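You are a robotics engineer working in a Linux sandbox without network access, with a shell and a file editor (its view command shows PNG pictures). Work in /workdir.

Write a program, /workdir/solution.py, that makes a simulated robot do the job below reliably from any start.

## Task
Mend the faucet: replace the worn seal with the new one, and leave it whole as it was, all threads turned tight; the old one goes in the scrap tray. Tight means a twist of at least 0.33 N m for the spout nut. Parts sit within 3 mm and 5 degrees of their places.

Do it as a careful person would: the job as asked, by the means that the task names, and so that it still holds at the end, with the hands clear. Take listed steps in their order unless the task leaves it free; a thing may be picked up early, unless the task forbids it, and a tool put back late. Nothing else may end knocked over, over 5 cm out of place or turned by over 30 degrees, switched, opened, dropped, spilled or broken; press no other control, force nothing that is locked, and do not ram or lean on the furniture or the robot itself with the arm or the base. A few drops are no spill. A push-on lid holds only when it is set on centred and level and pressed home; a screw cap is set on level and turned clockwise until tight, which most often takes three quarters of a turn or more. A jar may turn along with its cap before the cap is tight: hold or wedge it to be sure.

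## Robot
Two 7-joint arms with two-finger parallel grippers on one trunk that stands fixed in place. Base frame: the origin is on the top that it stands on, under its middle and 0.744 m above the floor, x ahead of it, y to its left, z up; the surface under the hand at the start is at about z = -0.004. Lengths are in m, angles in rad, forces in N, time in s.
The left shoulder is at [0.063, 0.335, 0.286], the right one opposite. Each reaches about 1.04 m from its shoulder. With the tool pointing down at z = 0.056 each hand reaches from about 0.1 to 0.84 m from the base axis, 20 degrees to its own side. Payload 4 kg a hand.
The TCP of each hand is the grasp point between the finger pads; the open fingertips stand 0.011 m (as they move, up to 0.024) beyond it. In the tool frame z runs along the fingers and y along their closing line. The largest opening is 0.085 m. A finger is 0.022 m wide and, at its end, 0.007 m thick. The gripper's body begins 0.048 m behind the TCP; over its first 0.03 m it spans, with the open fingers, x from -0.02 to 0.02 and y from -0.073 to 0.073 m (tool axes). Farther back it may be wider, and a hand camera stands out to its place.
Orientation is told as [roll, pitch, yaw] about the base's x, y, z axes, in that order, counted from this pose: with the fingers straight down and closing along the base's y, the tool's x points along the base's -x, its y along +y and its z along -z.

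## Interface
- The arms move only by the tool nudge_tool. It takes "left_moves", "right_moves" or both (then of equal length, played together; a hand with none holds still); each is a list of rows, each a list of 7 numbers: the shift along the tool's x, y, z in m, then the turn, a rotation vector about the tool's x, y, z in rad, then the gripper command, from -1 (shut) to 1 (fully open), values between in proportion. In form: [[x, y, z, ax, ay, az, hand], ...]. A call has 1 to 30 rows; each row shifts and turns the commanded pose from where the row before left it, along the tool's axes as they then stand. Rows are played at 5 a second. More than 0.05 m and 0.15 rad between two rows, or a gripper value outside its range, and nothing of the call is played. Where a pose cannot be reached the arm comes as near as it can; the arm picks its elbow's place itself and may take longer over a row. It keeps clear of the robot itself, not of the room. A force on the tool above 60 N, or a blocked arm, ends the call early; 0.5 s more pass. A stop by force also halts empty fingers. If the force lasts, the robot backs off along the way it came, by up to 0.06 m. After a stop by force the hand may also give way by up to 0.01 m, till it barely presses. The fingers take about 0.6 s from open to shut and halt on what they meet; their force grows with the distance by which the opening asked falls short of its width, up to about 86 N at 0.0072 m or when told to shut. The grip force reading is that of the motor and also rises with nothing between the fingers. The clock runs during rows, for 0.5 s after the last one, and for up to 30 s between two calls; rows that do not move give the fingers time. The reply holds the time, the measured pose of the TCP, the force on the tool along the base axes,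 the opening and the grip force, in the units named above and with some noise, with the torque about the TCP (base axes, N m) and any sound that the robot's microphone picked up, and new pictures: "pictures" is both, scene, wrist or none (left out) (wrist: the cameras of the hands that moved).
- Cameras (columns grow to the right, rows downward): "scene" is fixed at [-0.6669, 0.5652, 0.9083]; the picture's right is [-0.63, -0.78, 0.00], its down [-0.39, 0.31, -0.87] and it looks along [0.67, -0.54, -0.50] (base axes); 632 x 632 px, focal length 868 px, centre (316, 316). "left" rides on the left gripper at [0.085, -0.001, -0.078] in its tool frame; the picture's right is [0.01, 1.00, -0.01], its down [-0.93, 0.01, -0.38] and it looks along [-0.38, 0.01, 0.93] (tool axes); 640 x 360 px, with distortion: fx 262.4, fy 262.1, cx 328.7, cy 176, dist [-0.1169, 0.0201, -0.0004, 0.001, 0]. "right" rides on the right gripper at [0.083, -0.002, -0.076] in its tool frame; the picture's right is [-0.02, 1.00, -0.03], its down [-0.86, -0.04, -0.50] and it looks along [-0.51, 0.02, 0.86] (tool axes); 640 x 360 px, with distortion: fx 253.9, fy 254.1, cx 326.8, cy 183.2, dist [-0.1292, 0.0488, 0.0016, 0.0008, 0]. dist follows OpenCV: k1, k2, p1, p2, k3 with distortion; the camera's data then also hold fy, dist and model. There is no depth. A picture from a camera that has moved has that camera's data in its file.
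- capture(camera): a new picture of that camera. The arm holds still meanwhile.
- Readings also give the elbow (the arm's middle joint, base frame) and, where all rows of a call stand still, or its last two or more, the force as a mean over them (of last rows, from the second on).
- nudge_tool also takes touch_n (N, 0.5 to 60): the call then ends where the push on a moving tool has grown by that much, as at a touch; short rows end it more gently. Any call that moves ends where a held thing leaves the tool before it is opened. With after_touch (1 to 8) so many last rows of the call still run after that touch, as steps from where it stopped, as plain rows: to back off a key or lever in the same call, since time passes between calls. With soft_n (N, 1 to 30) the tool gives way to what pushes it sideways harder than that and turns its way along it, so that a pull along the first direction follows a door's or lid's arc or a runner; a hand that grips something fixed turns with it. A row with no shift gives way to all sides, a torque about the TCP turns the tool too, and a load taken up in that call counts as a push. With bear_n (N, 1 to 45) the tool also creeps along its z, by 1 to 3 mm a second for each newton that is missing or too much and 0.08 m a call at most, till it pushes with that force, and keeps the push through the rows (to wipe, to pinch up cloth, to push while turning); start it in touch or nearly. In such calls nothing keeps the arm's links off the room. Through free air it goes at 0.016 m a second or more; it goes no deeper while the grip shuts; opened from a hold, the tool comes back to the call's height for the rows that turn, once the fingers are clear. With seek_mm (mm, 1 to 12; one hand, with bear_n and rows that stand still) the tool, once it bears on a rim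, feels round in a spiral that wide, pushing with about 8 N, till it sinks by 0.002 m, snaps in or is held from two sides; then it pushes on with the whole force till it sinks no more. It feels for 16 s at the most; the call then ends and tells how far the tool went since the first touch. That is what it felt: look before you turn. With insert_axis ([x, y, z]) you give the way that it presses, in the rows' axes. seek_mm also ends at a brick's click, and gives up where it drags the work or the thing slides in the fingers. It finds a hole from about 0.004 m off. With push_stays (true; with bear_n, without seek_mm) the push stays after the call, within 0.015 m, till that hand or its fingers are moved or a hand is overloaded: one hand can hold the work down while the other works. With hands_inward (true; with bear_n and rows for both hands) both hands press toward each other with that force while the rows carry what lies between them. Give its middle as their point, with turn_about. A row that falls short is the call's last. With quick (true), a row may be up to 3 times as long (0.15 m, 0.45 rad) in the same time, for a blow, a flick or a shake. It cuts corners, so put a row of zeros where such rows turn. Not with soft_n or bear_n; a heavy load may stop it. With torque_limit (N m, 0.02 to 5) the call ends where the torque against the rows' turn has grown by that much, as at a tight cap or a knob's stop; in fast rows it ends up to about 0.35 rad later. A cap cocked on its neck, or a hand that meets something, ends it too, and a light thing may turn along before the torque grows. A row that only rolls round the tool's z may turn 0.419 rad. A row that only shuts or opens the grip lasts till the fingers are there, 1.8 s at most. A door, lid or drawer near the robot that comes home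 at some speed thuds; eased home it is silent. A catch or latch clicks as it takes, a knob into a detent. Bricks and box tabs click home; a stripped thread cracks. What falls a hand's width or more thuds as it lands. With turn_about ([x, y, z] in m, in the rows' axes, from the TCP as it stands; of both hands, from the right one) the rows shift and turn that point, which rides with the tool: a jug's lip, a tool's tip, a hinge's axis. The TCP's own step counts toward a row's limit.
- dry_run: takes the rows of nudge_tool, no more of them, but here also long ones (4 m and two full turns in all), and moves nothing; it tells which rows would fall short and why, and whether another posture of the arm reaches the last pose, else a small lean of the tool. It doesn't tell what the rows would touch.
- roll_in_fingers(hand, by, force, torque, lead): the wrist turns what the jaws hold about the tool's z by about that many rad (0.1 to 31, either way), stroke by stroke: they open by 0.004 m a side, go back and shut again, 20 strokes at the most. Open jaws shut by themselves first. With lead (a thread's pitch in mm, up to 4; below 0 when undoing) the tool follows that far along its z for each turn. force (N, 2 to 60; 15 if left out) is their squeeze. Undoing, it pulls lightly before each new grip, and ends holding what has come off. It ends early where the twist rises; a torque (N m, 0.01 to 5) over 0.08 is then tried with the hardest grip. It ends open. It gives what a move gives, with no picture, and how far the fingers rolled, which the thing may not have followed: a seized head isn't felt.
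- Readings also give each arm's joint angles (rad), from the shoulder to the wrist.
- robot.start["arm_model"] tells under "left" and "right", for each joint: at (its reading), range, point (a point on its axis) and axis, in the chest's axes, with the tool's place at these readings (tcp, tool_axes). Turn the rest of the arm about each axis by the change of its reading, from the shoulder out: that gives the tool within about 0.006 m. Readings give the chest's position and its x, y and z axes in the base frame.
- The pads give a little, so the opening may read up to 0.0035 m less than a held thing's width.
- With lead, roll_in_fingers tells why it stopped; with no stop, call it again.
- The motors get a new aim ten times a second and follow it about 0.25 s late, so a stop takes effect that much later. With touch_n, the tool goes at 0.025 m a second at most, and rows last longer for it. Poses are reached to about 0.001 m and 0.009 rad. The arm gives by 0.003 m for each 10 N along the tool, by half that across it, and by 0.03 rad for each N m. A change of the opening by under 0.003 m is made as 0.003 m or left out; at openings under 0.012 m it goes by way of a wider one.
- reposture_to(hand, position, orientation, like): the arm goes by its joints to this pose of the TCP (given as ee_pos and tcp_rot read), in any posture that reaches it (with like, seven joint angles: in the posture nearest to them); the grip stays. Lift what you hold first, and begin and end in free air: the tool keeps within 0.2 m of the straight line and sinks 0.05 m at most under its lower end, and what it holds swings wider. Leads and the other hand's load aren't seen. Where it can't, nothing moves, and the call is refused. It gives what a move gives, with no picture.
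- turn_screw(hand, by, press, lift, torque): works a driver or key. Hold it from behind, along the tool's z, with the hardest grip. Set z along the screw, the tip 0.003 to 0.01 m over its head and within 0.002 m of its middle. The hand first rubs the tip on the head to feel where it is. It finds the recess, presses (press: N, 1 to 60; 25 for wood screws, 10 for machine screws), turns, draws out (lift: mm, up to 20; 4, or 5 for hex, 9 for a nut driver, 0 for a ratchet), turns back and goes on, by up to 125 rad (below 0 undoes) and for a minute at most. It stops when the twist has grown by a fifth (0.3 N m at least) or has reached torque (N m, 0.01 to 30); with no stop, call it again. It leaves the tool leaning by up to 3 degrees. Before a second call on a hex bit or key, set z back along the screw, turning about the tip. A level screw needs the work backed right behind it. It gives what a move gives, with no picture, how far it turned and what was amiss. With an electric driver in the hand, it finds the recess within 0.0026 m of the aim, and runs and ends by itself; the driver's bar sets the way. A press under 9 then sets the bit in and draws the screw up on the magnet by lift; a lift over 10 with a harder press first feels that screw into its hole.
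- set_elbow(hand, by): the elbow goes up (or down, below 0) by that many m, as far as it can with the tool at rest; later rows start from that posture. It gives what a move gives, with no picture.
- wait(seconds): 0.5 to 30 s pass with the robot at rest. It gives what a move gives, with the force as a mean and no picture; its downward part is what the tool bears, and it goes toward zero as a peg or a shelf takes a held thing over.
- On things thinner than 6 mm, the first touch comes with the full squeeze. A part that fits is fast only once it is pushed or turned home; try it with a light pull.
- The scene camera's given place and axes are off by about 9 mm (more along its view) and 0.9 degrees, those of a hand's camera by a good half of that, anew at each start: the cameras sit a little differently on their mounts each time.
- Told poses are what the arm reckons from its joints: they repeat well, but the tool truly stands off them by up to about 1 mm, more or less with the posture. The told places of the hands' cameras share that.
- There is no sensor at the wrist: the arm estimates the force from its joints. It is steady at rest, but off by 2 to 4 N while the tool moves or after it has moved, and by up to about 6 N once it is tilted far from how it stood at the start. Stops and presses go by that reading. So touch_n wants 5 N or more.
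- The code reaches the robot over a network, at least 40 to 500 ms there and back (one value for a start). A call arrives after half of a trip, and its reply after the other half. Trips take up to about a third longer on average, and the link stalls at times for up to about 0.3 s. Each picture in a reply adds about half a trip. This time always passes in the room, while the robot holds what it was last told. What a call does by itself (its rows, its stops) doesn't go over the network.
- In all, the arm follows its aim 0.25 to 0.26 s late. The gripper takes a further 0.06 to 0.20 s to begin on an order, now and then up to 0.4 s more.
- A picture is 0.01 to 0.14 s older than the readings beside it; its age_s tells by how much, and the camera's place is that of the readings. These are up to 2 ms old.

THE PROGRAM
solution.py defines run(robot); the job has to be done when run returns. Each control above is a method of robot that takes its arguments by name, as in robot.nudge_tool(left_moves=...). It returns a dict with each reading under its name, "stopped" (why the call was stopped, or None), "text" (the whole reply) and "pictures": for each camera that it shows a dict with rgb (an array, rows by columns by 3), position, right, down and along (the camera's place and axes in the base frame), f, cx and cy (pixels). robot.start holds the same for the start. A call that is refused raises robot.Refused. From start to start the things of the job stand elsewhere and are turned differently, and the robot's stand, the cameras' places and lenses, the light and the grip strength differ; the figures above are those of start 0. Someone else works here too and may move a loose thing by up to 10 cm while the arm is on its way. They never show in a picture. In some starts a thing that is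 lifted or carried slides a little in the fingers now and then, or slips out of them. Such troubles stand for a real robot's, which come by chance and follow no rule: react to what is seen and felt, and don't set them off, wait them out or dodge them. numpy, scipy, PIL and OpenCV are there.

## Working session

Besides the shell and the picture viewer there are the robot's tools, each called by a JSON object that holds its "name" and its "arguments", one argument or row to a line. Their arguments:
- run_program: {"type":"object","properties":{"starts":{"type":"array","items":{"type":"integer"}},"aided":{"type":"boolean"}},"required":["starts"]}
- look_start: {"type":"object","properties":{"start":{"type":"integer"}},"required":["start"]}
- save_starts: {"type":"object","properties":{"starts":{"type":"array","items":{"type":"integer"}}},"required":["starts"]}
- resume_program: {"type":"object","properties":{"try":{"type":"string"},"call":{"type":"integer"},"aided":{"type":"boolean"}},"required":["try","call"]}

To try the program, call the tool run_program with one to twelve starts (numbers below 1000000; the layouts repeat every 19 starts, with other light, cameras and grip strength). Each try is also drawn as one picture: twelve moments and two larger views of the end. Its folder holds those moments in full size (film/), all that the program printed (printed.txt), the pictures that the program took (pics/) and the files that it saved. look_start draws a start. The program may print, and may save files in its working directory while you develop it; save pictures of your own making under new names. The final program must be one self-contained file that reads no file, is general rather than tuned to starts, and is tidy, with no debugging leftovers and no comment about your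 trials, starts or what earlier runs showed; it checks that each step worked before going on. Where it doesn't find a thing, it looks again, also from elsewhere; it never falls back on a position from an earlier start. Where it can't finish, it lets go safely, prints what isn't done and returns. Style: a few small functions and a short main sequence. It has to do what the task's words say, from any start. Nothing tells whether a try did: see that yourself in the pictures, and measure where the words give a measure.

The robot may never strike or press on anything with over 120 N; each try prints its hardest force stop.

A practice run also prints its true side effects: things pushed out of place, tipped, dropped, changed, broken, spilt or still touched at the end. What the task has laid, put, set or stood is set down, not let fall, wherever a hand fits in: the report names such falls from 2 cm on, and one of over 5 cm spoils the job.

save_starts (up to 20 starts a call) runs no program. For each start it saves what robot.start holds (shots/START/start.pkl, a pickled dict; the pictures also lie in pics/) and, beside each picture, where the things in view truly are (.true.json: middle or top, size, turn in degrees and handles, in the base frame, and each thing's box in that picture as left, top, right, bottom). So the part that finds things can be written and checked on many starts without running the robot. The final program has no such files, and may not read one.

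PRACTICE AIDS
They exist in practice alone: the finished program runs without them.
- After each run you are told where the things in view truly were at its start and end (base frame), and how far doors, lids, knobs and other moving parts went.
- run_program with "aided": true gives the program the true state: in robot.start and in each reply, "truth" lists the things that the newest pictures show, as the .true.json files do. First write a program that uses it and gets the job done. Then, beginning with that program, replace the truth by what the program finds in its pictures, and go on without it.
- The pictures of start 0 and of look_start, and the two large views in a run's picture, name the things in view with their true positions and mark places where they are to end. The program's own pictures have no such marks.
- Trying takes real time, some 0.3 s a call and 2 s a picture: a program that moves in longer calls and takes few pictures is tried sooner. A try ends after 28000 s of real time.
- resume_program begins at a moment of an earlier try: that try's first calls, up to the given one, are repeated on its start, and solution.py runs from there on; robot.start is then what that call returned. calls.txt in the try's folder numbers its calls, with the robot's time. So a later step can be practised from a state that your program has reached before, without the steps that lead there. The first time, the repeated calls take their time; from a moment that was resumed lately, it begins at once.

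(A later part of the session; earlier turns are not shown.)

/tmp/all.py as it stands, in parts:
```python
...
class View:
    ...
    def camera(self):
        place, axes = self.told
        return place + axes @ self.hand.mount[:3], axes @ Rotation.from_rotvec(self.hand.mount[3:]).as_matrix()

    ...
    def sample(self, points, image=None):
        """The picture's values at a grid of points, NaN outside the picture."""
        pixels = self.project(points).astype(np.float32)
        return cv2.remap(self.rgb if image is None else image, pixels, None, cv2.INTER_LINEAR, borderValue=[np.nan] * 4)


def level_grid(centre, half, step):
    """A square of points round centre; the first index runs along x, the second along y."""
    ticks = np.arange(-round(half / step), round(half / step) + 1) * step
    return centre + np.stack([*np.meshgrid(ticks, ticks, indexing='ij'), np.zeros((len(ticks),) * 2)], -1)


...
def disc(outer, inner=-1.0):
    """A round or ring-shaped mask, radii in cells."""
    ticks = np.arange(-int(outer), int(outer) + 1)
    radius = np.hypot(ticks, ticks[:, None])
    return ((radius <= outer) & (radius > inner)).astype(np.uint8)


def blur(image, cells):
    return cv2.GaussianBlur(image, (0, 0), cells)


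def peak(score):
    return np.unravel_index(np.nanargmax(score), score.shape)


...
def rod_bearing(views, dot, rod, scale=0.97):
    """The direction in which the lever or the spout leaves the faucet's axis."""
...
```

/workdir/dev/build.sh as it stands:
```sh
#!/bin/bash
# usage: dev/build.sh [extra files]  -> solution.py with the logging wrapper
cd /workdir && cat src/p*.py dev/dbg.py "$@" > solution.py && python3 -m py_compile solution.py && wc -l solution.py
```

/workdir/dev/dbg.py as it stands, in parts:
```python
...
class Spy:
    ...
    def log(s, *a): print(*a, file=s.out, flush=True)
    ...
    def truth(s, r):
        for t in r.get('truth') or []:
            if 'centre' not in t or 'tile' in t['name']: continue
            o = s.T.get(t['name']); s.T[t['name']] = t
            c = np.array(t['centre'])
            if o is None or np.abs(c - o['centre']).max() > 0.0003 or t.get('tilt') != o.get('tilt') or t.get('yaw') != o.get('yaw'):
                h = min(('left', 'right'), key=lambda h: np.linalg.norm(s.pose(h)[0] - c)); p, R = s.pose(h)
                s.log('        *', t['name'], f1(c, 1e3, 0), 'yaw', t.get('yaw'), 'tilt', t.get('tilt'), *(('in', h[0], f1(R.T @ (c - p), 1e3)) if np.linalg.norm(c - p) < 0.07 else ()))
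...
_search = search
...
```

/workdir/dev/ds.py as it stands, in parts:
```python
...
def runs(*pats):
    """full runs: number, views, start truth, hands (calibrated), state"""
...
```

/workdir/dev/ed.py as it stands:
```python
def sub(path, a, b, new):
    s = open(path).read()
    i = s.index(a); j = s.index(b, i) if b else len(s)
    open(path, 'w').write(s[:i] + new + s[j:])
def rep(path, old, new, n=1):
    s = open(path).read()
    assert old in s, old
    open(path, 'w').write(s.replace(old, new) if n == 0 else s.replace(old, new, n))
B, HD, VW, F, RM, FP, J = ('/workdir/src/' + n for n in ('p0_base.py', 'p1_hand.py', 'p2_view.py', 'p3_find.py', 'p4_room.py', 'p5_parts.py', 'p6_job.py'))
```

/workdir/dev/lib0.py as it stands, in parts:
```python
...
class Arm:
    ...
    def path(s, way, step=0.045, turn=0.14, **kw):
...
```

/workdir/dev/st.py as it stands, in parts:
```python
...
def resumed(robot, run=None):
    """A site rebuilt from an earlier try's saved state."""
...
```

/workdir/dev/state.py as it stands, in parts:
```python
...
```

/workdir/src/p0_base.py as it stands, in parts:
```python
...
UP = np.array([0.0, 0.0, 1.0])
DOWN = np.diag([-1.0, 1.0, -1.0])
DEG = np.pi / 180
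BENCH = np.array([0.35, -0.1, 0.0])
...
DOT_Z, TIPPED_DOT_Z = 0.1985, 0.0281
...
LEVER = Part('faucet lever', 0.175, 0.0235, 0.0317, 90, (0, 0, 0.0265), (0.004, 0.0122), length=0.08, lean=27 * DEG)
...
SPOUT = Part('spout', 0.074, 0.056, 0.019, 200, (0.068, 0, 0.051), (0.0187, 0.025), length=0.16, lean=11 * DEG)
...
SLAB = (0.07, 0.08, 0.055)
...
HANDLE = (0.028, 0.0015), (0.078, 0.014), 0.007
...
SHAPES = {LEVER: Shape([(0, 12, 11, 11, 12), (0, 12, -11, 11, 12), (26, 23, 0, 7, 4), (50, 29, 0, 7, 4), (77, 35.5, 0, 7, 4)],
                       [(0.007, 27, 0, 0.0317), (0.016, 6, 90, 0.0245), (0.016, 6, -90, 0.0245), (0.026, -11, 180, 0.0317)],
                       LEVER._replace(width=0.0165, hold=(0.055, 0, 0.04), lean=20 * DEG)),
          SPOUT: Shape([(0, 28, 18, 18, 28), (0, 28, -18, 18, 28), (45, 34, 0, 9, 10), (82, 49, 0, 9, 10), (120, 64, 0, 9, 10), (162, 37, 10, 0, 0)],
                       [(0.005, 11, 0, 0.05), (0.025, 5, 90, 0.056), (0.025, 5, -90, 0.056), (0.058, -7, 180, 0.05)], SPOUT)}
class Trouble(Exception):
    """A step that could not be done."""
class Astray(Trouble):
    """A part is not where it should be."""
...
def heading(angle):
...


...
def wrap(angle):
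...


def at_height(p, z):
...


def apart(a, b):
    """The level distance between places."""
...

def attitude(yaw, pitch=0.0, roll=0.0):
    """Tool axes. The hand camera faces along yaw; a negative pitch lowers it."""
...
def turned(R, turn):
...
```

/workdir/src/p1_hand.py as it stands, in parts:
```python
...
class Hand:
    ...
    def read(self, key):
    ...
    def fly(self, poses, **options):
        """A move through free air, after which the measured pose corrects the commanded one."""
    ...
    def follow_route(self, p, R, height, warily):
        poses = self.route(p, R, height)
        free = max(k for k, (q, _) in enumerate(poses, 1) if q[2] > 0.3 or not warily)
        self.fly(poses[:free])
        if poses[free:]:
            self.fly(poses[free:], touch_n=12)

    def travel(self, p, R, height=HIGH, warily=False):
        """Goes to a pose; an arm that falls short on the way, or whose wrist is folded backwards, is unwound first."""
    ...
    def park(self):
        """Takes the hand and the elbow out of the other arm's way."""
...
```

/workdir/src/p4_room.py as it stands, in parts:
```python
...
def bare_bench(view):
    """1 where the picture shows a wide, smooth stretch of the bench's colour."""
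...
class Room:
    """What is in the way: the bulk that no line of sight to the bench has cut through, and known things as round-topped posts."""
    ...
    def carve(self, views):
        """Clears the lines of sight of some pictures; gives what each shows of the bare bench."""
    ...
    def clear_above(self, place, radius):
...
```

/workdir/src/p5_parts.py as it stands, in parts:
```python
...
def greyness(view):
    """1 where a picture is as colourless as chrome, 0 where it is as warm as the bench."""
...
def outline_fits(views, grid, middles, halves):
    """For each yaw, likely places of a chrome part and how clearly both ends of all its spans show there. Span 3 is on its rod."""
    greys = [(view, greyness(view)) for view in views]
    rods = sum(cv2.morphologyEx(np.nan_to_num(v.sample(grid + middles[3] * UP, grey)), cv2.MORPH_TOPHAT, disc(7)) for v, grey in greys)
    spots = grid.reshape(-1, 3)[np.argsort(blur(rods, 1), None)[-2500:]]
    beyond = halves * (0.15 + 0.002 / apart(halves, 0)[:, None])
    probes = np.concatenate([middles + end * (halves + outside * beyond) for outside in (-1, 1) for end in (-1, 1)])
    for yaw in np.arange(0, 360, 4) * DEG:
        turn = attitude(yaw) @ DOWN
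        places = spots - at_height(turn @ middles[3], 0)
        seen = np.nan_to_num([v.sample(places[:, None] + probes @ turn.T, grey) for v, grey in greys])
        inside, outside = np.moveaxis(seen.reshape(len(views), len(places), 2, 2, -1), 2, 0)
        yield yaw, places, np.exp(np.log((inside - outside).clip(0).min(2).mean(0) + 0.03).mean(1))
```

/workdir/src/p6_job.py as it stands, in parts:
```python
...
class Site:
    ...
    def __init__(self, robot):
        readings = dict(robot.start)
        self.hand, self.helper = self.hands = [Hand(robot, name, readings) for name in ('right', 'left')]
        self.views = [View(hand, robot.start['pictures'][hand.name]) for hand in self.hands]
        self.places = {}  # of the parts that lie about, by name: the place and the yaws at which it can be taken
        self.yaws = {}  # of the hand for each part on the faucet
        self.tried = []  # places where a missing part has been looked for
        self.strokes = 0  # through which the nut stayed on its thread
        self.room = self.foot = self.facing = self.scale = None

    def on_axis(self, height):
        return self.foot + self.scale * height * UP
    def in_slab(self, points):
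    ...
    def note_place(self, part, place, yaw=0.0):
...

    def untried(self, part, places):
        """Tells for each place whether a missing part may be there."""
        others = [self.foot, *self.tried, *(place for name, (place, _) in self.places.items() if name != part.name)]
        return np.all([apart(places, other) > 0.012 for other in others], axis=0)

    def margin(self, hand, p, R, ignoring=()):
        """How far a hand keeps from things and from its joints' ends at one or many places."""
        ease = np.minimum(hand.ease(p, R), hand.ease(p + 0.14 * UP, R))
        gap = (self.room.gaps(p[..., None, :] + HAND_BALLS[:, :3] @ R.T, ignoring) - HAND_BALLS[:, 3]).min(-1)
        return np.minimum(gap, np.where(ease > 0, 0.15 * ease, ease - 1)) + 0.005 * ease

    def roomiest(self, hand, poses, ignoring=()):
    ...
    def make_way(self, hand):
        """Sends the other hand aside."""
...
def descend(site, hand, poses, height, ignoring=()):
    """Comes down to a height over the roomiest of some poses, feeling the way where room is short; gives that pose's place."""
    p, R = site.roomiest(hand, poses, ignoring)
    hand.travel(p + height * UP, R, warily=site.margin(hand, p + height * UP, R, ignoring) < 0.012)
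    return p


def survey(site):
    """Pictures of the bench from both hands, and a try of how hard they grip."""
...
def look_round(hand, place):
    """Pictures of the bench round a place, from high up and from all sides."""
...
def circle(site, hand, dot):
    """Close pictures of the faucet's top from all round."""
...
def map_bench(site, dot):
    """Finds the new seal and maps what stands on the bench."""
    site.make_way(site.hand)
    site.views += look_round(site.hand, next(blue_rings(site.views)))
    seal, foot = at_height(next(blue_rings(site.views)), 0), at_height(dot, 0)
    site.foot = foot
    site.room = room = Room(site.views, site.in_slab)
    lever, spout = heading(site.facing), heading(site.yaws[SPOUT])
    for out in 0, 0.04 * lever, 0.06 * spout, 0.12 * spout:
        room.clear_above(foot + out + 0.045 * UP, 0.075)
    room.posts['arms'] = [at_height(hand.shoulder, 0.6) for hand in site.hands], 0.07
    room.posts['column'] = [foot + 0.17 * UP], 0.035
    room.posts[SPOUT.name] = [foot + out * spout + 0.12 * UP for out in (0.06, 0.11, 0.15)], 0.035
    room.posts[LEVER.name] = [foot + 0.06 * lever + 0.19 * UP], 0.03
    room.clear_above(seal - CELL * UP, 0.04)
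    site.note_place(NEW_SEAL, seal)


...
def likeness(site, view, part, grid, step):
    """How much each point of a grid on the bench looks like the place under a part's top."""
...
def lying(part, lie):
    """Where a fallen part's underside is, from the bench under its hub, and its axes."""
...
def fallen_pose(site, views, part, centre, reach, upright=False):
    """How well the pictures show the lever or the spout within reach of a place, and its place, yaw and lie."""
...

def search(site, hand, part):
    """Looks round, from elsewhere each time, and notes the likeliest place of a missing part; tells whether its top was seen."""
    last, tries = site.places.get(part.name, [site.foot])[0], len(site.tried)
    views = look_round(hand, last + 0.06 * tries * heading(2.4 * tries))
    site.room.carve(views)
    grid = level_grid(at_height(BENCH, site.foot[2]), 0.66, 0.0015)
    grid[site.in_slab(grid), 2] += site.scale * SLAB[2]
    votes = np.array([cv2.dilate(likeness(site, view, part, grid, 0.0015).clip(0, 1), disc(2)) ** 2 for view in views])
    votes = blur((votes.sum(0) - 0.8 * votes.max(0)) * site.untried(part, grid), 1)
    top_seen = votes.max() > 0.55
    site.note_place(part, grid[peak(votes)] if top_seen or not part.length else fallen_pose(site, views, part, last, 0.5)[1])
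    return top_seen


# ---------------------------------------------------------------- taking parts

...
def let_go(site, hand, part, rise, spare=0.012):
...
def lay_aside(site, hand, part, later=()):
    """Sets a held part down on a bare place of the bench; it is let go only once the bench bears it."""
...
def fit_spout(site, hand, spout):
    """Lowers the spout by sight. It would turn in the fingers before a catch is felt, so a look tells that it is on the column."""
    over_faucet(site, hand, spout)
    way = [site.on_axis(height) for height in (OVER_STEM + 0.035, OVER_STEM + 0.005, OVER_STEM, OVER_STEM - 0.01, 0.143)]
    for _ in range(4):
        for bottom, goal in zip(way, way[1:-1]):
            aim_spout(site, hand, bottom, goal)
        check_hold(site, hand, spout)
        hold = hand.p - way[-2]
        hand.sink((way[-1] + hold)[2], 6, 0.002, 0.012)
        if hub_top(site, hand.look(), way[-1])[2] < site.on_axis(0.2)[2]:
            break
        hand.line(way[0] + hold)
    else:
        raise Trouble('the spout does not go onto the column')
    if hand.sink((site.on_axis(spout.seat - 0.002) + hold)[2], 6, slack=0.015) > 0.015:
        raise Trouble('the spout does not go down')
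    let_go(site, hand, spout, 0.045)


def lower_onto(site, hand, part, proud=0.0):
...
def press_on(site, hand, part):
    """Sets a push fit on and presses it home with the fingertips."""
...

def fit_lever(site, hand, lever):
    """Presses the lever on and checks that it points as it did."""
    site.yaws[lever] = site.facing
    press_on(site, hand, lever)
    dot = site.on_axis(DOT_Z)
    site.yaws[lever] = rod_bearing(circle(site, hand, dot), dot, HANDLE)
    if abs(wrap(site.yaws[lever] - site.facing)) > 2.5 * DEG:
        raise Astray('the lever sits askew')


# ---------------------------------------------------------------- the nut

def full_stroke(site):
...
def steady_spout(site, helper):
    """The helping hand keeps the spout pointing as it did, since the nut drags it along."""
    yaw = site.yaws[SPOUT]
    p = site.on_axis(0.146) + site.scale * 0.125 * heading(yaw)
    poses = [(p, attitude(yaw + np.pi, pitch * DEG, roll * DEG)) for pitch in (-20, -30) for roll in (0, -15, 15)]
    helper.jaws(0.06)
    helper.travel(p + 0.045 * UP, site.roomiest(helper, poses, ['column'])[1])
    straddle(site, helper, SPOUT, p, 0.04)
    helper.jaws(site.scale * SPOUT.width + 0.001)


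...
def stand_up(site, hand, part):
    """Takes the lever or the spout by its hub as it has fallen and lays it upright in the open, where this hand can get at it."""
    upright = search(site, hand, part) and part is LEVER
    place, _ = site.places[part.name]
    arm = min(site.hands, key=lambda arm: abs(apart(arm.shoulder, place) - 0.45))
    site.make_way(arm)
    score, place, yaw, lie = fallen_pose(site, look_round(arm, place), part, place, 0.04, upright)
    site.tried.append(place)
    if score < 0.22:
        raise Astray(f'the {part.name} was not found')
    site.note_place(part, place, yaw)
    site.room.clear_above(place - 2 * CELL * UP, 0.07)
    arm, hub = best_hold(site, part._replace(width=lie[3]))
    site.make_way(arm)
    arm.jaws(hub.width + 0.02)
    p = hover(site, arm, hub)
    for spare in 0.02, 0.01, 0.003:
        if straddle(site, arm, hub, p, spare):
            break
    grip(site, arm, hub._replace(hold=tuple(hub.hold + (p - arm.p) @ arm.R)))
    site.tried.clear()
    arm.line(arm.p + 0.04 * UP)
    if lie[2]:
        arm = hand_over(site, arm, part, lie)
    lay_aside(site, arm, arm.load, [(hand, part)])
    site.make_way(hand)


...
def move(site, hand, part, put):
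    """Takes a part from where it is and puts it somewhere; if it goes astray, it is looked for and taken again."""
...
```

```bash
cd /workdir && cat dev/t21.py; cat dev/vw.py; grep -n "pic " runs/039_start188/log.txt | tail -9; python3 dev/vw.py v/a.png runs/039_start188/views.pkl 2 1 40 41 42 43 44 45 46 47
```

```text
# offline check of the search for fallen parts
exec(open('/workdir/dev/ds.py').read())
def mk(Hs,st):
    site=Site.__new__(Site); site.hands=[Hs['right'],Hs['left']]; site.foot=st['foot']; site.scale=st['scale']; site.facing=st['yaws']['faucet lever']; site.tried=[]; site.places={}; return site
for pat,tag,parts in ('037','search',[(LEVER,0)]),('036','look_round',[(LEVER,0),(SPOUT,4)]):
 for n,V,T,Hs,st in runs(pat):
  for part,k in parts:
    W=[v for v in V if v.tag.startswith(tag)][4*k:4*k+4]
    if len(W)<4: continue
    t=W[-1].truth[part.name]; c=np.array(t['centre'])
    if not -0.02<c[2]<0.07: continue
    site=mk(Hs,st)
    grid = level_grid(at_height(BENCH, site.foot[2]), 0.66, 0.0015); grid[site.in_slab(grid), 2] += site.scale * SLAB[2]
    votes = np.array([cv2.dilate(likeness(site, view, part, grid, 0.0015).clip(0, 1), disc(2)) ** 2 for view in W])
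    votes = blur((votes.sum(0) - 0.8 * votes.max(0)) * site.untried(part, grid), 1)
    place=fallen_pose(site,W,part,at_height(np.mean([v.camera()[0] for v in W],0),site.foot[2]) if k else site.foot,0.5)[1] if votes.max()<0.3 else grid[peak(votes)]
    W2=[v for v in V if v.tag.startswith('stand_up')][:4] if n!=145 else []
    score,place,yaw,lie=fallen_pose(site,W2 or W,part,place,0.04)
    o,M=lying(part,lie); e=place + attitude(yaw) @ DOWN @ (o + M @ ((0.034, 0, 0.0205) if part is LEVER else (0.0735, 0, 0.0395))) * site.scale-c
    print(pat,n,part.name[-5:],t['tilt'],'votes %.2f %.0fmm'%(votes.max(),apart(grid[peak(votes)],c)*1e3),'| %.2f'%score,lie[2],round(yaw/DEG),np.round(e*1e3),flush=True)
# vw.py OUT views.pkl ncols scale [indices or tag prefixes]
import sys, pickle, cv2, numpy as np
out, f, nc, sc = sys.argv[1], sys.argv[2], int(sys.argv[3]), float(sys.argv[4])
V = pickle.load(open(f, 'rb'))
sel = sys.argv[5:]
ims = []
for i, v in enumerate(V):
    if sel and not any(s == str(i) or (not s.isdigit() and s in v['tag']) for s in sel): continue
    im = cv2.resize(v['pic']['rgb'][..., ::-1], None, fx=sc, fy=sc, interpolation=cv2.INTER_AREA if sc < 1 else cv2.INTER_CUBIC)
    cv2.putText(im, f"{i} {v['hand'][0]} {v['tag']}", (3, 12), 0, 0.4, (0, 255, 255))
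    ims.append(im)
while len(ims) % nc: ims.append(ims[0] * 0)
cv2.imwrite(out, np.vstack([np.hstack(ims[i:i + nc]) for i in range(0, len(ims), nc)]))
619:427 pick_up/look:lever pic 39
635:438 stand_up/search/search/look_round/look:lever pic 40
637:440 stand_up/search/search/look_round/look:lever pic 41
640:443 stand_up/search/search/look_round/look:lever pic 42
642:445 stand_up/search/search/look_round/look:lever pic 43
646:447 stand_up/look_round/look:lever pic 44
648:449 stand_up/look_round/look:lever pic 45
651:452 stand_up/look_round/look:lever pic 46
653:454 stand_up/look_round/look:lever pic 47
```

View /workdir/v/a.png

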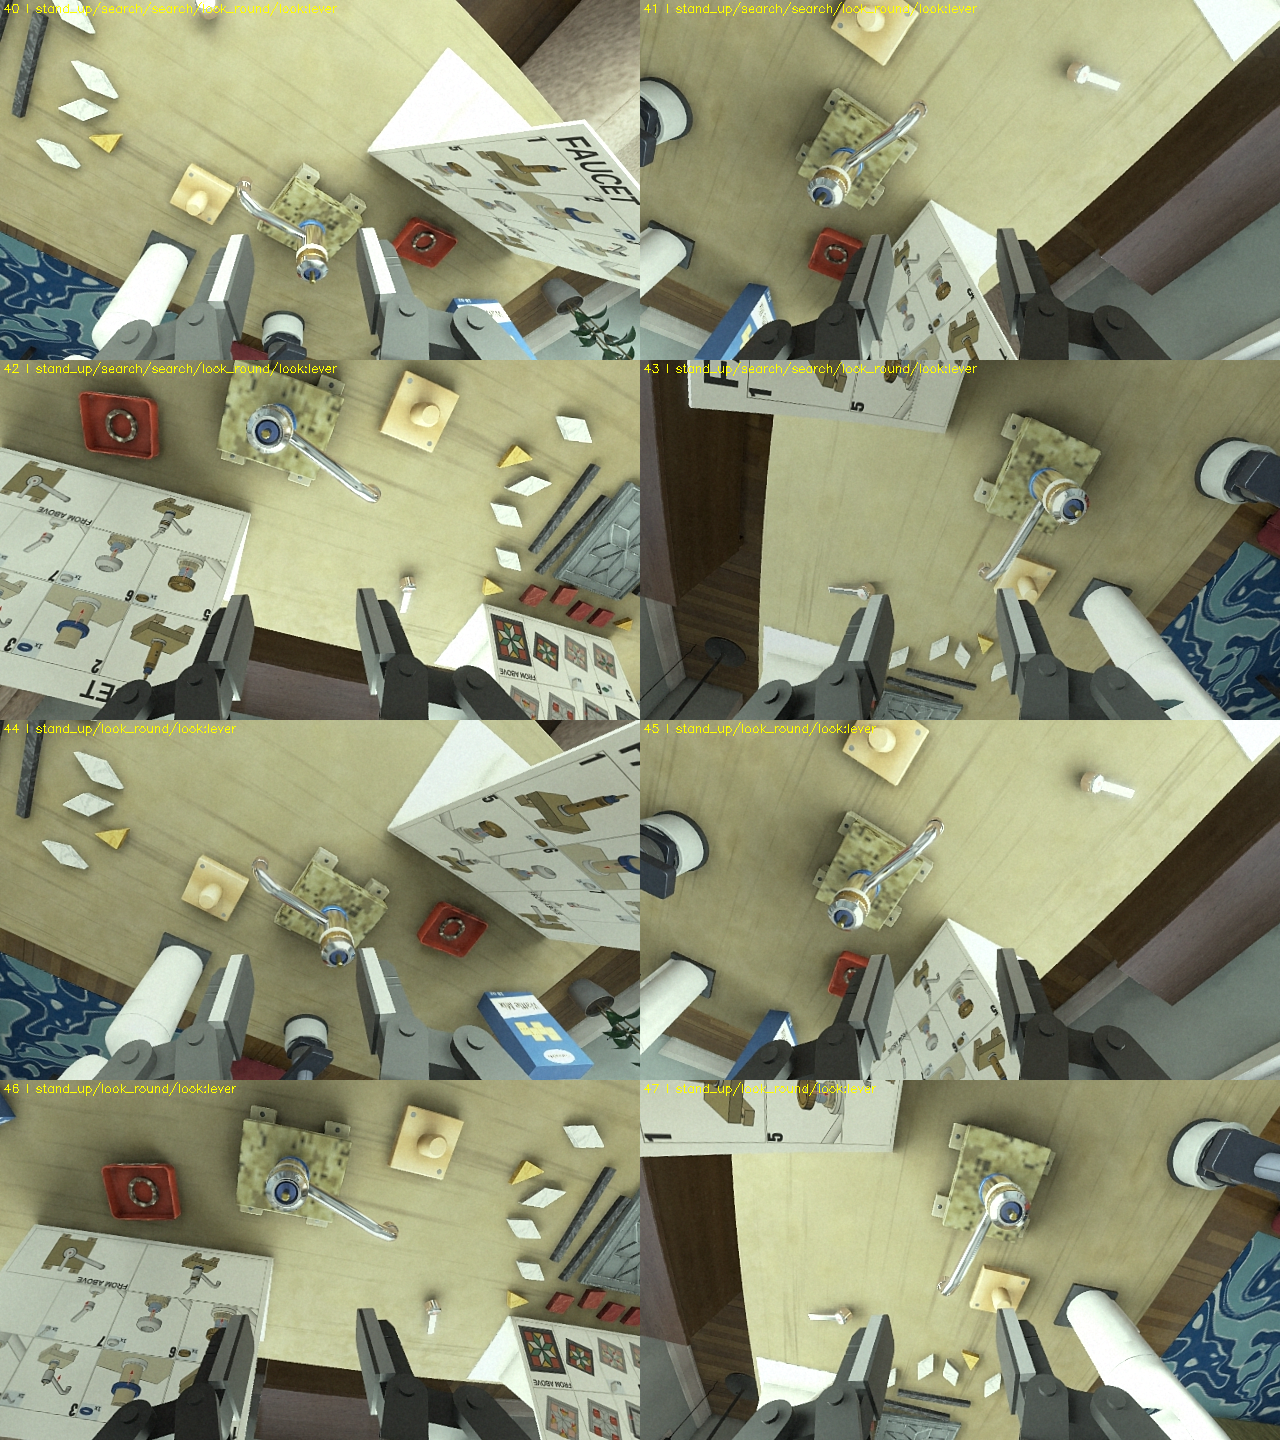

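```bash
cd /workdir && cat dev/ds.py; cat > dev/t22.py <<'E'
# collect all 4-view sets with a fallen lever/spout -> dev/fallen.pkl index
exec(open('/workdir/dev/ds.py').read())
out=[]
for pat in '034','035','036','037','038','039':
 for n,V,T,Hs,st in runs(pat):
  W=[v for v in V if 'look_round' in v.tag and 'map_bench' not in v.tag and 'scrap' not in v.tag]
  for k in range(0,len(W)-3,4):
    S=W[k:k+4]
    for part in LEVER,SPOUT:
      t=S[-1].truth.get(part.name)
      if t is None or not -0.02<t['centre'][2]<0.04: continue
      if ':' in S[0].tag and not S[0].tag.endswith(part.name.split()[-1]): continue
      print(pat,n,k,part.name[-5:],S[0].tag[:16],t['tilt'],np.round(t['centre'],2)[:2],'d %.2f'%apart(np.mean([v.camera()[0] for v in S],0),np.array(t['centre'])))
E
python3 dev/t22.py | awk '{printf "%s %s %s %s %s %s | ", $1,$2,$3,$4,$6,$NF} END{print ""}'
```

```text
import pickle, glob, types, sys, re
import numpy as np
np.set_printoptions(precision=3, suppress=True, linewidth=200)
for f in sorted(glob.glob('/workdir/src/p*.py')): exec(compile(open(f).read(), f, 'exec'))
def fake(name, pose=None, q=None):
    rd = {name + '_ee_pos': [0.3, 0, 0.4], name + '_tcp_rot': [0, 0, 0], name + '_joint angles': [0] * 7, name + '_finger_gap': 0.085}
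    return Hand(None, name, rd)
def load(f):
    raw = pickle.load(open(f, 'rb'))
    H = {n: fake(n) for n in ('left', 'right')}
    V = []; T = {}
    for r in raw:
        h = H[r['hand']]
        h.readings[h.name + '_ee_pos'] = r['pose'][0]; h.readings[h.name + '_tcp_rot'] = angles(r['pose'][1])[::-1]
        h.readings[h.name + '_finger_gap'] = r.get('gap', 0.085)
        v = View(h, r['pic']); v.tag = r['tag']; v.raw = r; v.pose = r['pose']; v.truth = {t['name']: t for t in r['truth'] or []}
        V.append(v)
        for t in r['truth'] or []: T.setdefault(t['name'] + ('' if 'centre' in t else ' top'), t)
    return V, T, H
def surveys(*pats):
    for f in sorted(sum((glob.glob(f'/workdir/runs/{p}*/views.pkl') for p in pats or ['01[56]']), [])):
        n = int(re.search(r'start(\d+)', f).group(1))
        if n != 72: yield (n, *load(f))
def mont(ims, nc, out):
    ims = [np.nan_to_num(i).clip(0, 255).astype(np.uint8) for i in ims]
    ims = [np.dstack([i] * 3) if i.ndim == 2 else i for i in ims]
    while len(ims) % nc: ims.append(ims[0] * 0)
    cv2.imwrite(out, np.vstack([np.hstack(ims[i:i + nc]) for i in range(0, len(ims), nc)])[..., ::-1])
def label(im, s):
    im = np.ascontiguousarray(np.nan_to_num(im).clip(0, 255).astype(np.uint8)); cv2.putText(im, str(s), (2, 11), 0, 0.4, (255, 255, 0)); return im
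def facts(T):
    c = np.array(T['worn seal']['centre']); z0 = T['leaflet']['foot_top_z'][0]
    s = (T['faucet lever']['foot_top_z'][1] - z0) / 0.216
    return at_height(c, z0 + 0.2015 * s), z0, s

def runs(*pats):
    """full runs: number, views, start truth, hands (calibrated), state"""
    for f in sorted(sum((glob.glob(f'/workdir/runs/{p}*/calls.pkl') for p in pats), [])):
        V, T, H = load(f.replace('calls.pkl', 'views.pkl')); st = pickle.load(open(f, 'rb'))['state']
        for n in H: H[n].mount = st['mounts'][n]; H[n].bench = st['bench'][n]
        yield int(re.search(r'start(\d+)', f).group(1)), V, T, H, st
034 123 0 lever 1 0.12 | 034 131 0 lever 27 0.11 | 034 131 4 lever 27 0.04 | 034 131 8 lever 27 0.04 | 034 131 12 lever 27 0.04 | 034 131 16 lever 27 0.04 | 034 131 20 lever 27 0.04 | 036 133 0 lever 5 0.16 | 036 134 0 lever 169 0.15 | 036 135 0 lever 90 0.17 | 036 136 0 lever 90 0.08 | 036 137 0 lever 90 0.11 | 036 137 16 spout 173 0.12 | 036 139 0 lever 142 0.12 | 036 139 16 spout 12 0.03 | 036 141 16 spout 90 0.08 | 036 142 0 lever 88 0.09 | 036 142 16 spout 10 0.07 | 036 145 0 lever 169 0.10 | 036 147 0 lever 90 0.17 | 036 151 0 lever 90 0.11 | 036 151 16 spout 90 0.09 | 037 135 0 lever 169 0.12 | 037 135 4 lever 169 0.04 | 037 136 0 lever 27 0.11 | 037 136 4 lever 27 0.02 | 037 136 8 lever 27 0.00 | 037 136 12 lever 27 0.02 | 037 136 16 lever 27 0.00 | 037 136 20 lever 27 0.02 | 037 136 24 lever 26 0.00 | 037 136 28 lever 26 0.02 | 037 136 32 lever 26 0.01 | 037 136 36 lever 26 0.02 | 037 137 0 lever 169 0.12 | 037 137 4 lever 169 0.04 | 037 137 8 lever 90 0.03 | 037 137 12 lever 90 0.04 | 037 137 16 lever 169 0.09 | 037 137 20 lever 169 0.02 | 037 142 0 lever 169 0.10 | 037 142 4 lever 169 0.02 | 037 145 0 lever 27 0.24 | 037 145 4 lever 27 0.14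 | 037 151 0 lever 169 0.11 | 037 151 4 lever 169 0.03 | 037 151 8 lever 169 0.04 | 037 151 12 lever 169 0.05 | 038 135 0 lever 90 0.15 | 038 135 4 lever 90 0.03 | 038 135 8 lever 90 0.08 | 038 135 12 lever 90 0.02 | 038 135 16 lever 90 0.16 | 038 135 20 lever 90 0.02 | 038 135 24 lever 90 0.07 | 038 135 28 lever 90 0.02 | 038 135 32 lever 90 0.15 | 038 135 36 lever 90 0.03 | 038 135 40 spout 90 0.30 | 038 135 44 spout 90 0.07 | 038 136 0 lever 169 0.12 | 038 136 4 lever 169 0.04 | 038 136 8 spout 90 0.22 | 038 136 12 spout 90 0.04 | 038 137 0 lever 27 0.09 | 038 137 4 lever 27 0.02 | 038 137 8 spout 90 0.11 | 038 137 12 spout 90 0.00 | 038 141 0 lever 27 0.17 | 038 141 4 lever 27 0.02 | 038 141 8 spout 90 0.14 | 038 141 12 spout 90 0.07 | 038 147 0 lever 169 0.32 | 038 147 4 lever 169 0.35 | 038 147 8 lever 169 0.30 | 038 147 12 lever 169 0.11 | 038 147 16 spout 90 0.14 | 038 147 20 spout 90 0.11 | 038 151 0 lever 90 0.06 | 038 151 4 lever 90 0.20 | 038 151 8 lever 90 0.12 | 038 151 12 lever 90 0.22 | 038 151 16 lever 90 0.12 | 038 151 20 lever 90 0.24 | 038 151 24 lever 90 0.11 | 038 151 28 lever 90 0.26 | 038 151 32 lever 90 0.17 | 038 151 36 lever 90 0.28 | 039 177 0 lever 27 0.12 | 039 177 4 lever 27 0.02 | 039 180 4 lever 27 0.07 | 039 180 8 lever 27 0.06 | 039 186 0 lever 169 0.08 | 039 186 4 lever 169 0.05 | 039 186 8 lever 169 0.06 | 039 186 12 lever 169 0.03 | 039 186 16 lever 169 0.16 | 039 186 20 lever 169 0.03 | 039 186 24 lever 169 0.15 | 039 186 28 lever 169 0.08 | 039 188 4 lever 27 0.27 | 039 188 8 lever 27 0.31 | 
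```

```bash
cd /workdir && cat > dev/t22.py <<'E'
# true and false outline scores under several ways of combining the views
exec(open('/workdir/dev/ds.py').read())
import os
sel={'034':{131:[0,4]},'036':{134:[0],135:[0],136:[0],137:[0,16],139:[0,16],141:[16],142:[0,16],145:[0],147:[0],151:[0,16]},
'037':{135:[0,4],136:[0,4],137:[0,12],142:[0],145:[0,4],151:[0]},'038':{135:[0,4,40,44],136:[0,8],137:[0,8],141:[0,4,8],147:[0,8,12,16],151:[0,4,12]},'039':{177:[0,4],180:[4,8],186:[0,16],188:[4,8]}}
def gm(x,ax=-1): return np.exp(np.log(x+0.03).mean(ax))
res=[]
for pat in sys.argv[1:]:
 for n,V,T,Hs,st in runs(pat):
  W=[v for v in V if 'look_round' in v.tag and 'map_bench' not in v.tag and 'scrap' not in v.tag]
  for k in sel[pat].get(n,[]):
    S=W[k:k+4]
    for part in LEVER,SPOUT:
      t=S[-1].truth.get(part.name)
      if t is None or not -0.02<t['centre'][2]<0.04: continue
      if ':' in S[0].tag and not S[0].tag.endswith(part.name.split()[-1]): continue
      c=np.array(t['centre']); centre=at_height(np.mean([v.camera()[0] for v in S],0),st['foot'][2]); s=st['scale']
      spans=np.array(SHAPES[part].spans)/1000; grid=level_grid(centre,0.4,0.002)
      greys=[(v,np.dstack([greyness(v),bare_bench(v)])) for v in S]
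      tr=fa=0
      for lie in SHAPES[part].lies:
        origin,axes=lying(part,lie)
        middles,halves=s*(origin+spans[:,:2]@axes.T[::2]),s*(spans[:,2:]@axes.T*[1,1,0])
        rods=sum(cv2.morphologyEx(np.nan_to_num(v.sample(grid+middles[3]*UP,grey)[...,0]),cv2.MORPH_TOPHAT,disc(7)) for v,grey in greys)
        spots=grid.reshape(-1,3)[np.argsort(blur(rods,1),None)[-2500:]]
        beyond=halves*(0.15+0.002/apart(halves,0)[:,None])
        probes=np.concatenate([middles+end*(halves+o*beyond) for o in(-1,1) for end in(-1,1)]+[middles])
        for yaw in np.arange(0,360,4)*DEG:
          turn=attitude(yaw)@DOWN; places=spots-at_height(turn@middles[3],0)
          seen=np.nan_to_num([v.sample(places[:,None]+probes@turn.T,g) for v,g in greys]).reshape(4,len(places),5,-1,2)
          e=(seen[:,:,:2,:,0]-seen[:,:,2:4,:,0]).clip(0).min(2)   # views, places, spans
          bare=seen[:,:,4,:,1]
          so=np.sort(e,0); pv=np.sort(gm(e),0)
          sc=np.array([gm(e.mean(0)),pv.mean(0),gm(so[:3].mean(0)),gm(e.mean(0))*(1-bare.max(0).mean(-1))**2,pv[:3].mean(0),gm(so[:3].mean(0))*(1-bare.max(0).mean(-1))**2,gm(e.mean(0)*(1-bare.max(0)))])
          cc=places+turn@(origin+axes@((0.034,0,0.0205) if part is LEVER else (0.0735,0,0.0395)))*s
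          d=apart(cc,c)
          tr=np.maximum(tr,(sc*(d<0.02)).max(1)); fa=np.maximum(fa,(sc*(d>part.length)).max(1))
      print(pat,n,k,part.name[-5],t['tilt'],'%.2f'%apart(centre,c),' | '.join('%2.0f %2.0f'%(a*100,b*100) for a,b in zip(tr,fa)),flush=True)
E
export OMP_NUM_THREADS=1; (python3 dev/t22.py 034 036 037 > /tmp/a.txt &  python3 dev/t22.py 038 039 > /tmp/b.txt; wait); cat /tmp/a.txt /tmp/b.txt
```

```text
034 131 0 l 27 0.11 38 19 | 34 19 | 31 11 | 38 18 | 31 11 | 31 11 | 38 18
034 131 4 l 27 0.04 38 30 | 34 26 | 32 15 | 38 23 | 32 16 | 32 11 | 38 23
036 134 0 l 169 0.15 15 21 | 13 18 | 12 15 | 15 21 | 11 13 | 12 15 | 15 21
036 135 0 l 90 0.17 31 20 | 28 19 | 19 14 | 31 20 | 19 13 | 19 14 | 31 20
036 136 0 l 90 0.08 40 21 | 32 20 | 26 13 | 40 21 | 20 13 | 26 13 | 40 21
036 137 0 l 90 0.11 68 29 | 67 25 | 64 16 | 68 29 | 65 16 | 64 16 | 68 29
036 137 16 s 173 0.12 28 14 | 22  9 | 18  8 | 28 11 | 17  7 | 18  8 | 28 14
036 139 0 l 142 0.12 10 21 |  9 20 |  8 10 | 10 21 |  8 10 |  8 10 | 10 21
036 139 16 s 12 0.03 17 19 | 14 16 | 12 14 | 17 17 | 14 12 | 12 11 | 17 18
036 141 16 s 90 0.08 59 16 | 54 14 | 53 13 | 59 16 | 50 11 | 53 12 | 59 16
036 142 0 l 88 0.09 33 23 | 27 19 | 16 16 | 33 23 | 16 15 | 15 16 | 33 23
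036 142 16 s 10 0.07 32 13 | 22  9 | 20  9 | 32 12 | 18  9 | 20  8 | 32 13
036 145 0 l 169 0.10 52 25 | 50 20 | 45 17 | 52 25 | 47 15 | 45 17 | 52 25
036 147 0 l 90 0.17 43 21 | 42 20 | 37 14 | 43 21 | 35 13 | 37 14 | 43 21
036 151 0 l 90 0.11 42 23 | 36 21 | 22 16 | 42 23 | 24 13 | 22 16 | 42 23
036 151 16 s 90 0.09 53 28 | 50 21 | 47 20 | 53 22 | 46 19 | 47 20 | 53 22
037 135 0 l 169 0.12 25 26 | 24 19 | 20 16 | 25 26 | 21 15 | 20 16 | 25 26
037 135 4 l 169 0.04 26 21 | 25 17 | 23 14 | 26 21 | 24 14 | 23 14 | 26 21
037 136 0 l 27 0.11 24 26 | 18 19 | 17 19 | 24 26 | 15 16 | 17 19 | 24 26
037 136 4 l 27 0.02 26 26 | 19 15 | 21 12 | 26 26 | 17 11 | 21 12 | 26 26
037 137 0 l 169 0.12 58 34 | 53 28 | 50 12 | 58 34 | 49 11 | 50 12 | 58 34
037 137 12 l 90 0.04 65 26 | 63 21 | 58 19 | 65 26 | 57 17 | 58 19 | 65 26
037 142 0 l 169 0.10 44 25 | 40 19 | 37 18 | 44 25 | 35 16 | 37 18 | 44 25
037 145 0 l 27 0.24  9 21 |  6 18 |  5 16 |  9 21 |  5 14 |  5 16 |  9 21
037 145 4 l 27 0.14  7 20 |  5 17 |  4 13 |  4 20 |  4 11 |  3 13 |  7 20
037 151 0 l 169 0.11 38 24 | 33 19 | 25 19 | 38 24 | 24 17 | 25 19 | 38 24
038 135 0 l 90 0.15 28 28 | 25 17 | 22 16 | 28 28 | 20 15 | 22 16 | 28 28
038 135 4 l 90 0.03 40 22 | 31 21 | 32  9 | 40 22 | 26  9 | 32  9 | 40 22
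038 135 40 s 90 0.30 35 12 | 25  9 | 13  9 | 35 11 | 10  8 | 13  8 | 35 11
038 135 44 s 90 0.07 66 17 | 61 15 | 57 14 | 66 13 | 59 12 | 57 10 | 66 15
038 136 0 l 169 0.12 44 26 | 32 20 | 33 20 | 44 26 | 26 17 | 33 20 | 44 26
038 136 8 s 90 0.22 35 12 | 27 10 | 22 10 | 35 12 | 21  9 | 22 10 | 35 12
038 137 0 l 27 0.09 58 34 | 52 29 | 51 16 | 58 34 | 47 15 | 51 16 | 58 34
038 137 8 s 90 0.11 54 12 | 49  9 | 48  8 | 54 12 | 44  8 | 48  8 | 54 12
038 141 0 l 27 0.17 47 22 | 41 22 | 38 13 | 47 21 | 35 13 | 38 13 | 47 21
038 141 4 l 27 0.02 51 22 | 47 21 | 44 14 | 51 21 | 43 13 | 44 14 | 51 21
038 141 8 s 90 0.14 52 16 | 45 15 | 42 14 | 52 16 | 38 12 | 42 14 | 52 16
038 147 0 l 169 0.32  0 22 |  0 20 |  0 14 |  0 22 |  0 14 |  0 14 |  0 22
038 147 8 l 169 0.30 41 20 | 37 17 | 33 12 | 41 20 | 31 12 | 33 11 | 41 20
038 147 12 l 169 0.11 48 17 | 44 17 | 40 10 | 48 17 | 38 10 | 40 10 | 48 17
038 147 16 s 90 0.14 40 15 | 37 11 | 33 11 | 40 13 | 34 10 | 33 10 | 40 14
038 151 0 l 90 0.06 11 25 | 10 19 |  5 18 | 11 25 |  5 16 |  5 18 | 11 25
038 151 4 l 90 0.20  8 24 |  6 17 |  4 15 |  7 24 |  5 14 |  4 15 |  7 24
038 151 12 l 90 0.22  7 23 |  6 16 |  6 14 |  7 22 |  5 13 |  6 14 |  7 22
039 177 0 l 27 0.12 54 22 | 49 21 | 48 16 | 54 22 | 47 17 | 48 16 | 54 22
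039 177 4 l 27 0.02 34 28 | 31 25 | 28 21 | 34 28 | 29 20 | 28 21 | 34 28
039 180 4 l 27 0.07 47 22 | 42 17 | 38 17 | 47 22 | 35 14 | 38 17 | 47 22
039 180 8 l 27 0.06 45 22 | 42 17 | 37 17 | 45 22 | 35 15 | 37 17 | 45 22
039 186 0 l 169 0.08 54 24 | 52 22 | 49 16 | 54 24 | 50 16 | 49 16 | 54 24
039 186 16 l 169 0.16 55 26 | 51 24 | 48 19 | 55 26 | 49 18 | 48 19 | 55 26
039 188 4 l 27 0.27 24 27 | 22 24 | 18 14 | 24 16 | 18 15 | 18  9 | 24 17
039 188 8 l 27 0.31 23 33 | 21 29 | 17 19 | 23 25 | 19 17 | 17 13 | 23 25
```

```bash
cd /workdir && python3 - <<'E'
import sys; sys.path.insert(0,'dev')
from ed import *
rep(FP, '''        yield yaw, places, np.exp(np.log((inside - outside).clip(0).min(2).mean(0) + 0.03).mean(1))''',
'''        without_best_view = np.sort((inside - outside).clip(0).min(2), axis=0)[:-1]
        yield yaw, places, np.exp(np.log(without_best_view.mean(0) + 0.03).mean(1))''')
rep(J, '''        self.tried = []  # places where a missing part has been looked for
        self.strokes = 0  # through which the nut stayed on its thread
        self.room = self.foot = self.facing = self.scale = None
''', '''        self.tried = []  # places where a missing part has been looked for
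        self.strokes = 0  # through which the nut stayed on its thread
        self.skew = 0  # by which the lever turns as it is pressed on
        self.room = self.foot = self.facing = self.scale = self.lost_at = None
''')
rep(J, '''    def untried(self, part, places):''', '''    def note_spout(self):
        """Notes that the spout stands out from the faucet."""
        self.room.posts[SPOUT.name] = [self.foot + out * heading(self.yaws[SPOUT]) + 0.12 * UP for out in (0.06, 0.11, 0.15)], 0.035

    def untried(self, part, places):''')
rep(J, '''    room.posts[SPOUT.name] = [foot + out * spout + 0.12 * UP for out in (0.06, 0.11, 0.15)], 0.035
    room.posts[LEVER.name] = [foot + 0.06 * lever + 0.19 * UP], 0.03
''', '''    room.posts[LEVER.name] = [foot + 0.06 * lever + 0.19 * UP], 0.03
    site.note_spout()
''')
rep(J, '''    let_go(site, hand, spout, 0.045)
''', '''    let_go(site, hand, spout, 0.045)
    site.note_spout()
''')
rep(J, "site.roomiest(helper, poses, ['column'])[1])", "site.roomiest(helper, poses, ['column', SPOUT.name])[1])")
rep(J, '''    """Comes down to a height over the roomiest of some poses, feeling the way where room is short; gives that pose's place."""
    p, R = site.roomiest(hand, poses, ignoring)
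    hand.travel(p + height * UP, R, warily=site.margin(hand, p + height * UP, R, ignoring) < 0.012)''',
'''    """Comes down to a height over the roomiest of some poses and gives its place. An empty or cramped hand feels its way."""
    p, R = site.roomiest(hand, poses, ignoring)
    hand.travel(p + height * UP, R, warily=not hand.load or site.margin(hand, p + height * UP, R, ignoring) < 0.012)''')
sub(J, 'def fit_lever', '# ---------------------------------------------------------------- the nut', '''def fit_lever(site, hand, lever):
    """Presses the lever on and checks that it points as it did; a further try allows for how it has turned."""
    site.yaws[lever] = site.facing - site.skew
    press_on(site, hand, lever)
    dot = site.on_axis(DOT_Z)
    site.yaws[lever] = rod_bearing(circle(site, hand, dot), dot, HANDLE)
    if abs(off := wrap(site.yaws[lever] - site.facing)) > 2.5 * DEG:
        site.skew = np.clip(site.skew + 0.7 * off, -4 * DEG, 4 * DEG) * (abs(off) < 7 * DEG)
        raise Astray('the lever sits askew')


''')
sub(J, 'def search(site, hand, part):', '# ---------------------------------------------------------------- taking parts', '''def look_over(site, place):
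    """Pictures round a place from the free hand that is best placed for it."""
    hand = min((hand for hand in site.hands if not hand.load), key=lambda hand: abs(apart(hand.shoulder, place) - 0.42))
    site.make_way(hand)
    site.room.carve(views := look_round(hand, place))
    return views


def search(site, part):
    """Looks round, farther afield each time, and notes the likeliest place of a missing part; tells whether its top was seen."""
    centre = site.lost_at + 0.14 * np.sqrt(len(site.tried) % 7) * heading(2.4 * len(site.tried))
    views = look_over(site, centre)
    grid = level_grid(at_height(BENCH, site.foot[2]), 0.66, 0.0015)
    grid[site.in_slab(grid), 2] += site.scale * SLAB[2]
    votes = np.array([cv2.dilate(likeness(site, view, part, grid, 0.0015).clip(0, 1), disc(2)) ** 2 for view in views])
    votes = blur((votes.sum(0) - 0.8 * votes.max(0)) * site.untried(part, grid), 1)
    top_seen = votes.max() > 0.55
    site.note_place(part, grid[peak(votes)] if top_seen or not part.length else fallen_pose(site, views, part, centre, 0.45)[1])
    return top_seen


def find_fallen(site, part):
    """The place, yaw and lie of the lever or the spout: the first that is clearly seen, else the best of several looks."""
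    fits = []
    for _ in range(7):
        upright = search(site, part) and part is LEVER
        near, _ = site.places[part.name]
        score, *pose = fallen_pose(site, look_over(site, near), part, near, 0.04, upright)
        if score > (0.15 if upright else 0.25):
            return pose
        site.tried.append(pose[0])
        fits.append((score, pose))
    score, pose = max(fits, key=lambda fit: fit[0])
    if score < 0.12:
        raise Trouble(f'the {part.name} was not found')
    return pose


''')
E
grep -n "site.tried" src/p6_job.py
```

```text
236:    centre = site.lost_at + 0.14 * np.sqrt(len(site.tried) % 7) * heading(2.4 * len(site.tried))
256:        site.tried.append(pose[0])
348:    site.tried.append(spot := spot_of(site, part))
354:    site.tried.clear()
692:    site.tried.append(place)
705:    site.tried.clear()
```

```bash
cd /workdir && python3 - <<'E'
import sys; sys.path.insert(0,'dev')
from ed import *
rep(J, '''        self.tried = []  # places where a missing part has been looked for
''', '''        self.searched, self.tried = [], []  # places round which, and at which, a missing part has been looked for
''')
rep(J, ' = self.scale = self.lost_at = None', ' = self.scale = None')
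rep(J, '''    centre = site.lost_at + 0.14 * np.sqrt(len(site.tried) % 7) * heading(2.4 * len(site.tried))
    views = look_over(site, centre)
''', '''    lost_at, count = (site.searched or site.places.get(part.name, [site.foot]))[0], len(site.searched)
    site.searched.append(centre := lost_at + 0.14 * np.sqrt(count % 7) * heading(2.4 * count))
    views = look_over(site, centre)
''')
rep(J, '''        if score > (0.15 if upright else 0.25):
            return pose
''', '''        if score > (0.15 if upright else 0.25):
            site.end_search()
            return pose
''')
rep(J, 'site.tried.clear()', 'site.end_search()', 0)
rep(J, '''    def margin(self, hand, p, R, ignoring=()):''', '''    def end_search(self):
        self.searched, self.tried = [], []

    def margin(self, hand, p, R, ignoring=()):''')
sub(J, "    upright = search(site, hand, part) and part is LEVER\n    place, _ =", "    site.note_place(part, place, yaw)\n    site.room.clear_above", "    place, yaw, lie = find_fallen(site, part)\n")
rep(J, '''    lay_aside(site, arm, arm.load, [(hand, part)])
    site.make_way(hand)
''', '''    lay_aside(site, arm, arm.load, [(hand, part)])
''')
rep(J, '''    for _ in range(7):
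        site.make_way(hand)
        taken = False
        try:
            if missing:
                (stand_up if part.length else search)(site, hand, part)
            if not hand.load:''', '''    for _ in range(12):
        taken = False
        try:
            if missing and part.length:
                stand_up(site, hand, part)
            elif missing:
                search(site, part)
            site.make_way(hand)
            if not hand.load:''')
rep('dev/dbg.py', '''def search(site, hand, part):
    r = _search(site, hand, part)''', '''def search(site, part):
    r = _search(site, part)''')
rep(HD, 'self.fly(poses[free:], touch_n=12)', 'self.fly(poses[free:], touch_n=14)')
E
dev/build.sh; python3 dev/state.py runs/039_start188 433 | head -5; cat dev/st.py | head -30
```

```text
1485 solution.py
STATE = {'foot': [0.3294799696585684, 0.13183339791020587, -0.007585462467016295], 'scale': 0.9368494846465596, 'yaws': {'faucet lever': 6.2351887527497425, 'spout': 1.2740903539558606}, 'mounts': {'right': [-0.00391051726378766, 0.002288729686510111, 0.00634604632662327, -4.0352079813291145e-05, -0.004579518000030798, -0.004468470685619604], 'left': [0.004368614735486403, -0.002459010872182259, -0.0043312432859605385, 0.003473171569236547, 0.001275708229034201, -0.00019940629238393985]}, 'bench': {'right': [137.13563537597656, 105.2388916015625, 84.57144927978516], 'left': [128.19149780273438, 107.7303237915039, 86.91374206542969]}, 'work': 'right', 'opening': {'right': 0.0200005, 'left': 0.019303500000000005}, 'strength': {'right': 67.5, 'left': 73.6}}
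def resumed(robot, run=None):
    """A site rebuilt from an earlier try's saved state."""
    site = Site.__new__(Site); SPY.site = site
    readings = dict(robot.start)
    site.hands = [Hand(robot, name, readings) for name in ('right', 'left')]
    st = STATE
    site.hand, site.helper = sorted(site.hands, key=lambda h: h.name != st['work'])
    site.foot, site.scale = np.array(st['foot']), st['scale']
    site.yaws = {p: st['yaws'][p.name] for p in (LEVER, DOME, NUT, RING, SPOUT, WORN_SEAL, NEW_SEAL) if p.name in st['yaws']}
    site.facing = site.yaws[LEVER]; site.places = {}; site.tried = []; site.strokes = 8
    for h in site.hands:
        h.mount = np.array(st['mounts'][h.name]); h.bench = np.array(st['bench'][h.name]); h.opening = st['opening'][h.name]; h.strength = st['strength'][h.name]
    return siteTraceback (most recent call last):
  File "/workdir/dev/state.py", line 3, in <module>
    D = pickle.load(open(f'/workdir/runs/{sys.argv[1]}/calls.pkl', 'rb')); st = D['state']
                    ~~~~^^^^^^^^^^^^^^^^^^^^^^^^^^^^^^^^^^^^^^^^^^^^^^^^
FileNotFoundError: [Errno 2] No such file or directory: '/workdir/runs/runs/039_start188/calls.pkl'
```

```bash
cd /workdir && python3 dev/state.py 039_start188 436 >/dev/null; sed -i 's/site.tried = \[\]; site.strokes = 8/site.tried = []; site.searched = []; site.skew = 0; site.views = []; site.strokes = 8/' dev/state.py dev/st.py; cat > dev/e22.py <<'E'
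def experiment(robot):
    site = resumed(robot)
    survey(site)
    for h in site.hands: site.make_way(h); site.views += look_round(h, site.foot)
    site.room = room = Room(site.views, site.in_slab)
    for out in 0, 0.06, 0.12: room.clear_above(site.foot + out * heading(site.yaws[SPOUT]) + 0.045 * UP, 0.075)
    room.posts['arms'] = [at_height(hand.shoulder, 0.6) for hand in site.hands], 0.07
    room.posts['column'] = [site.foot + 0.17 * UP], 0.035
    site.note_spout()
    site.note_place(LEVER, np.array([0.439, 0.221, site.foot[2]]))
    move(site, site.hands[1], LEVER, fit_lever)
    site.hands[1].park()
E
dev/build.sh dev/st.py dev/e22.py; sed -n '434,438p' runs/039_start188/calls.txt | cut -c1-100
```

```text
1511 solution.py
434 939.1 s nudge_tool
435 940.8 s nudge_tool
436 941.6 s nudge_tool
437 947.4 s nudge_tool
438 947.5 s capture
```

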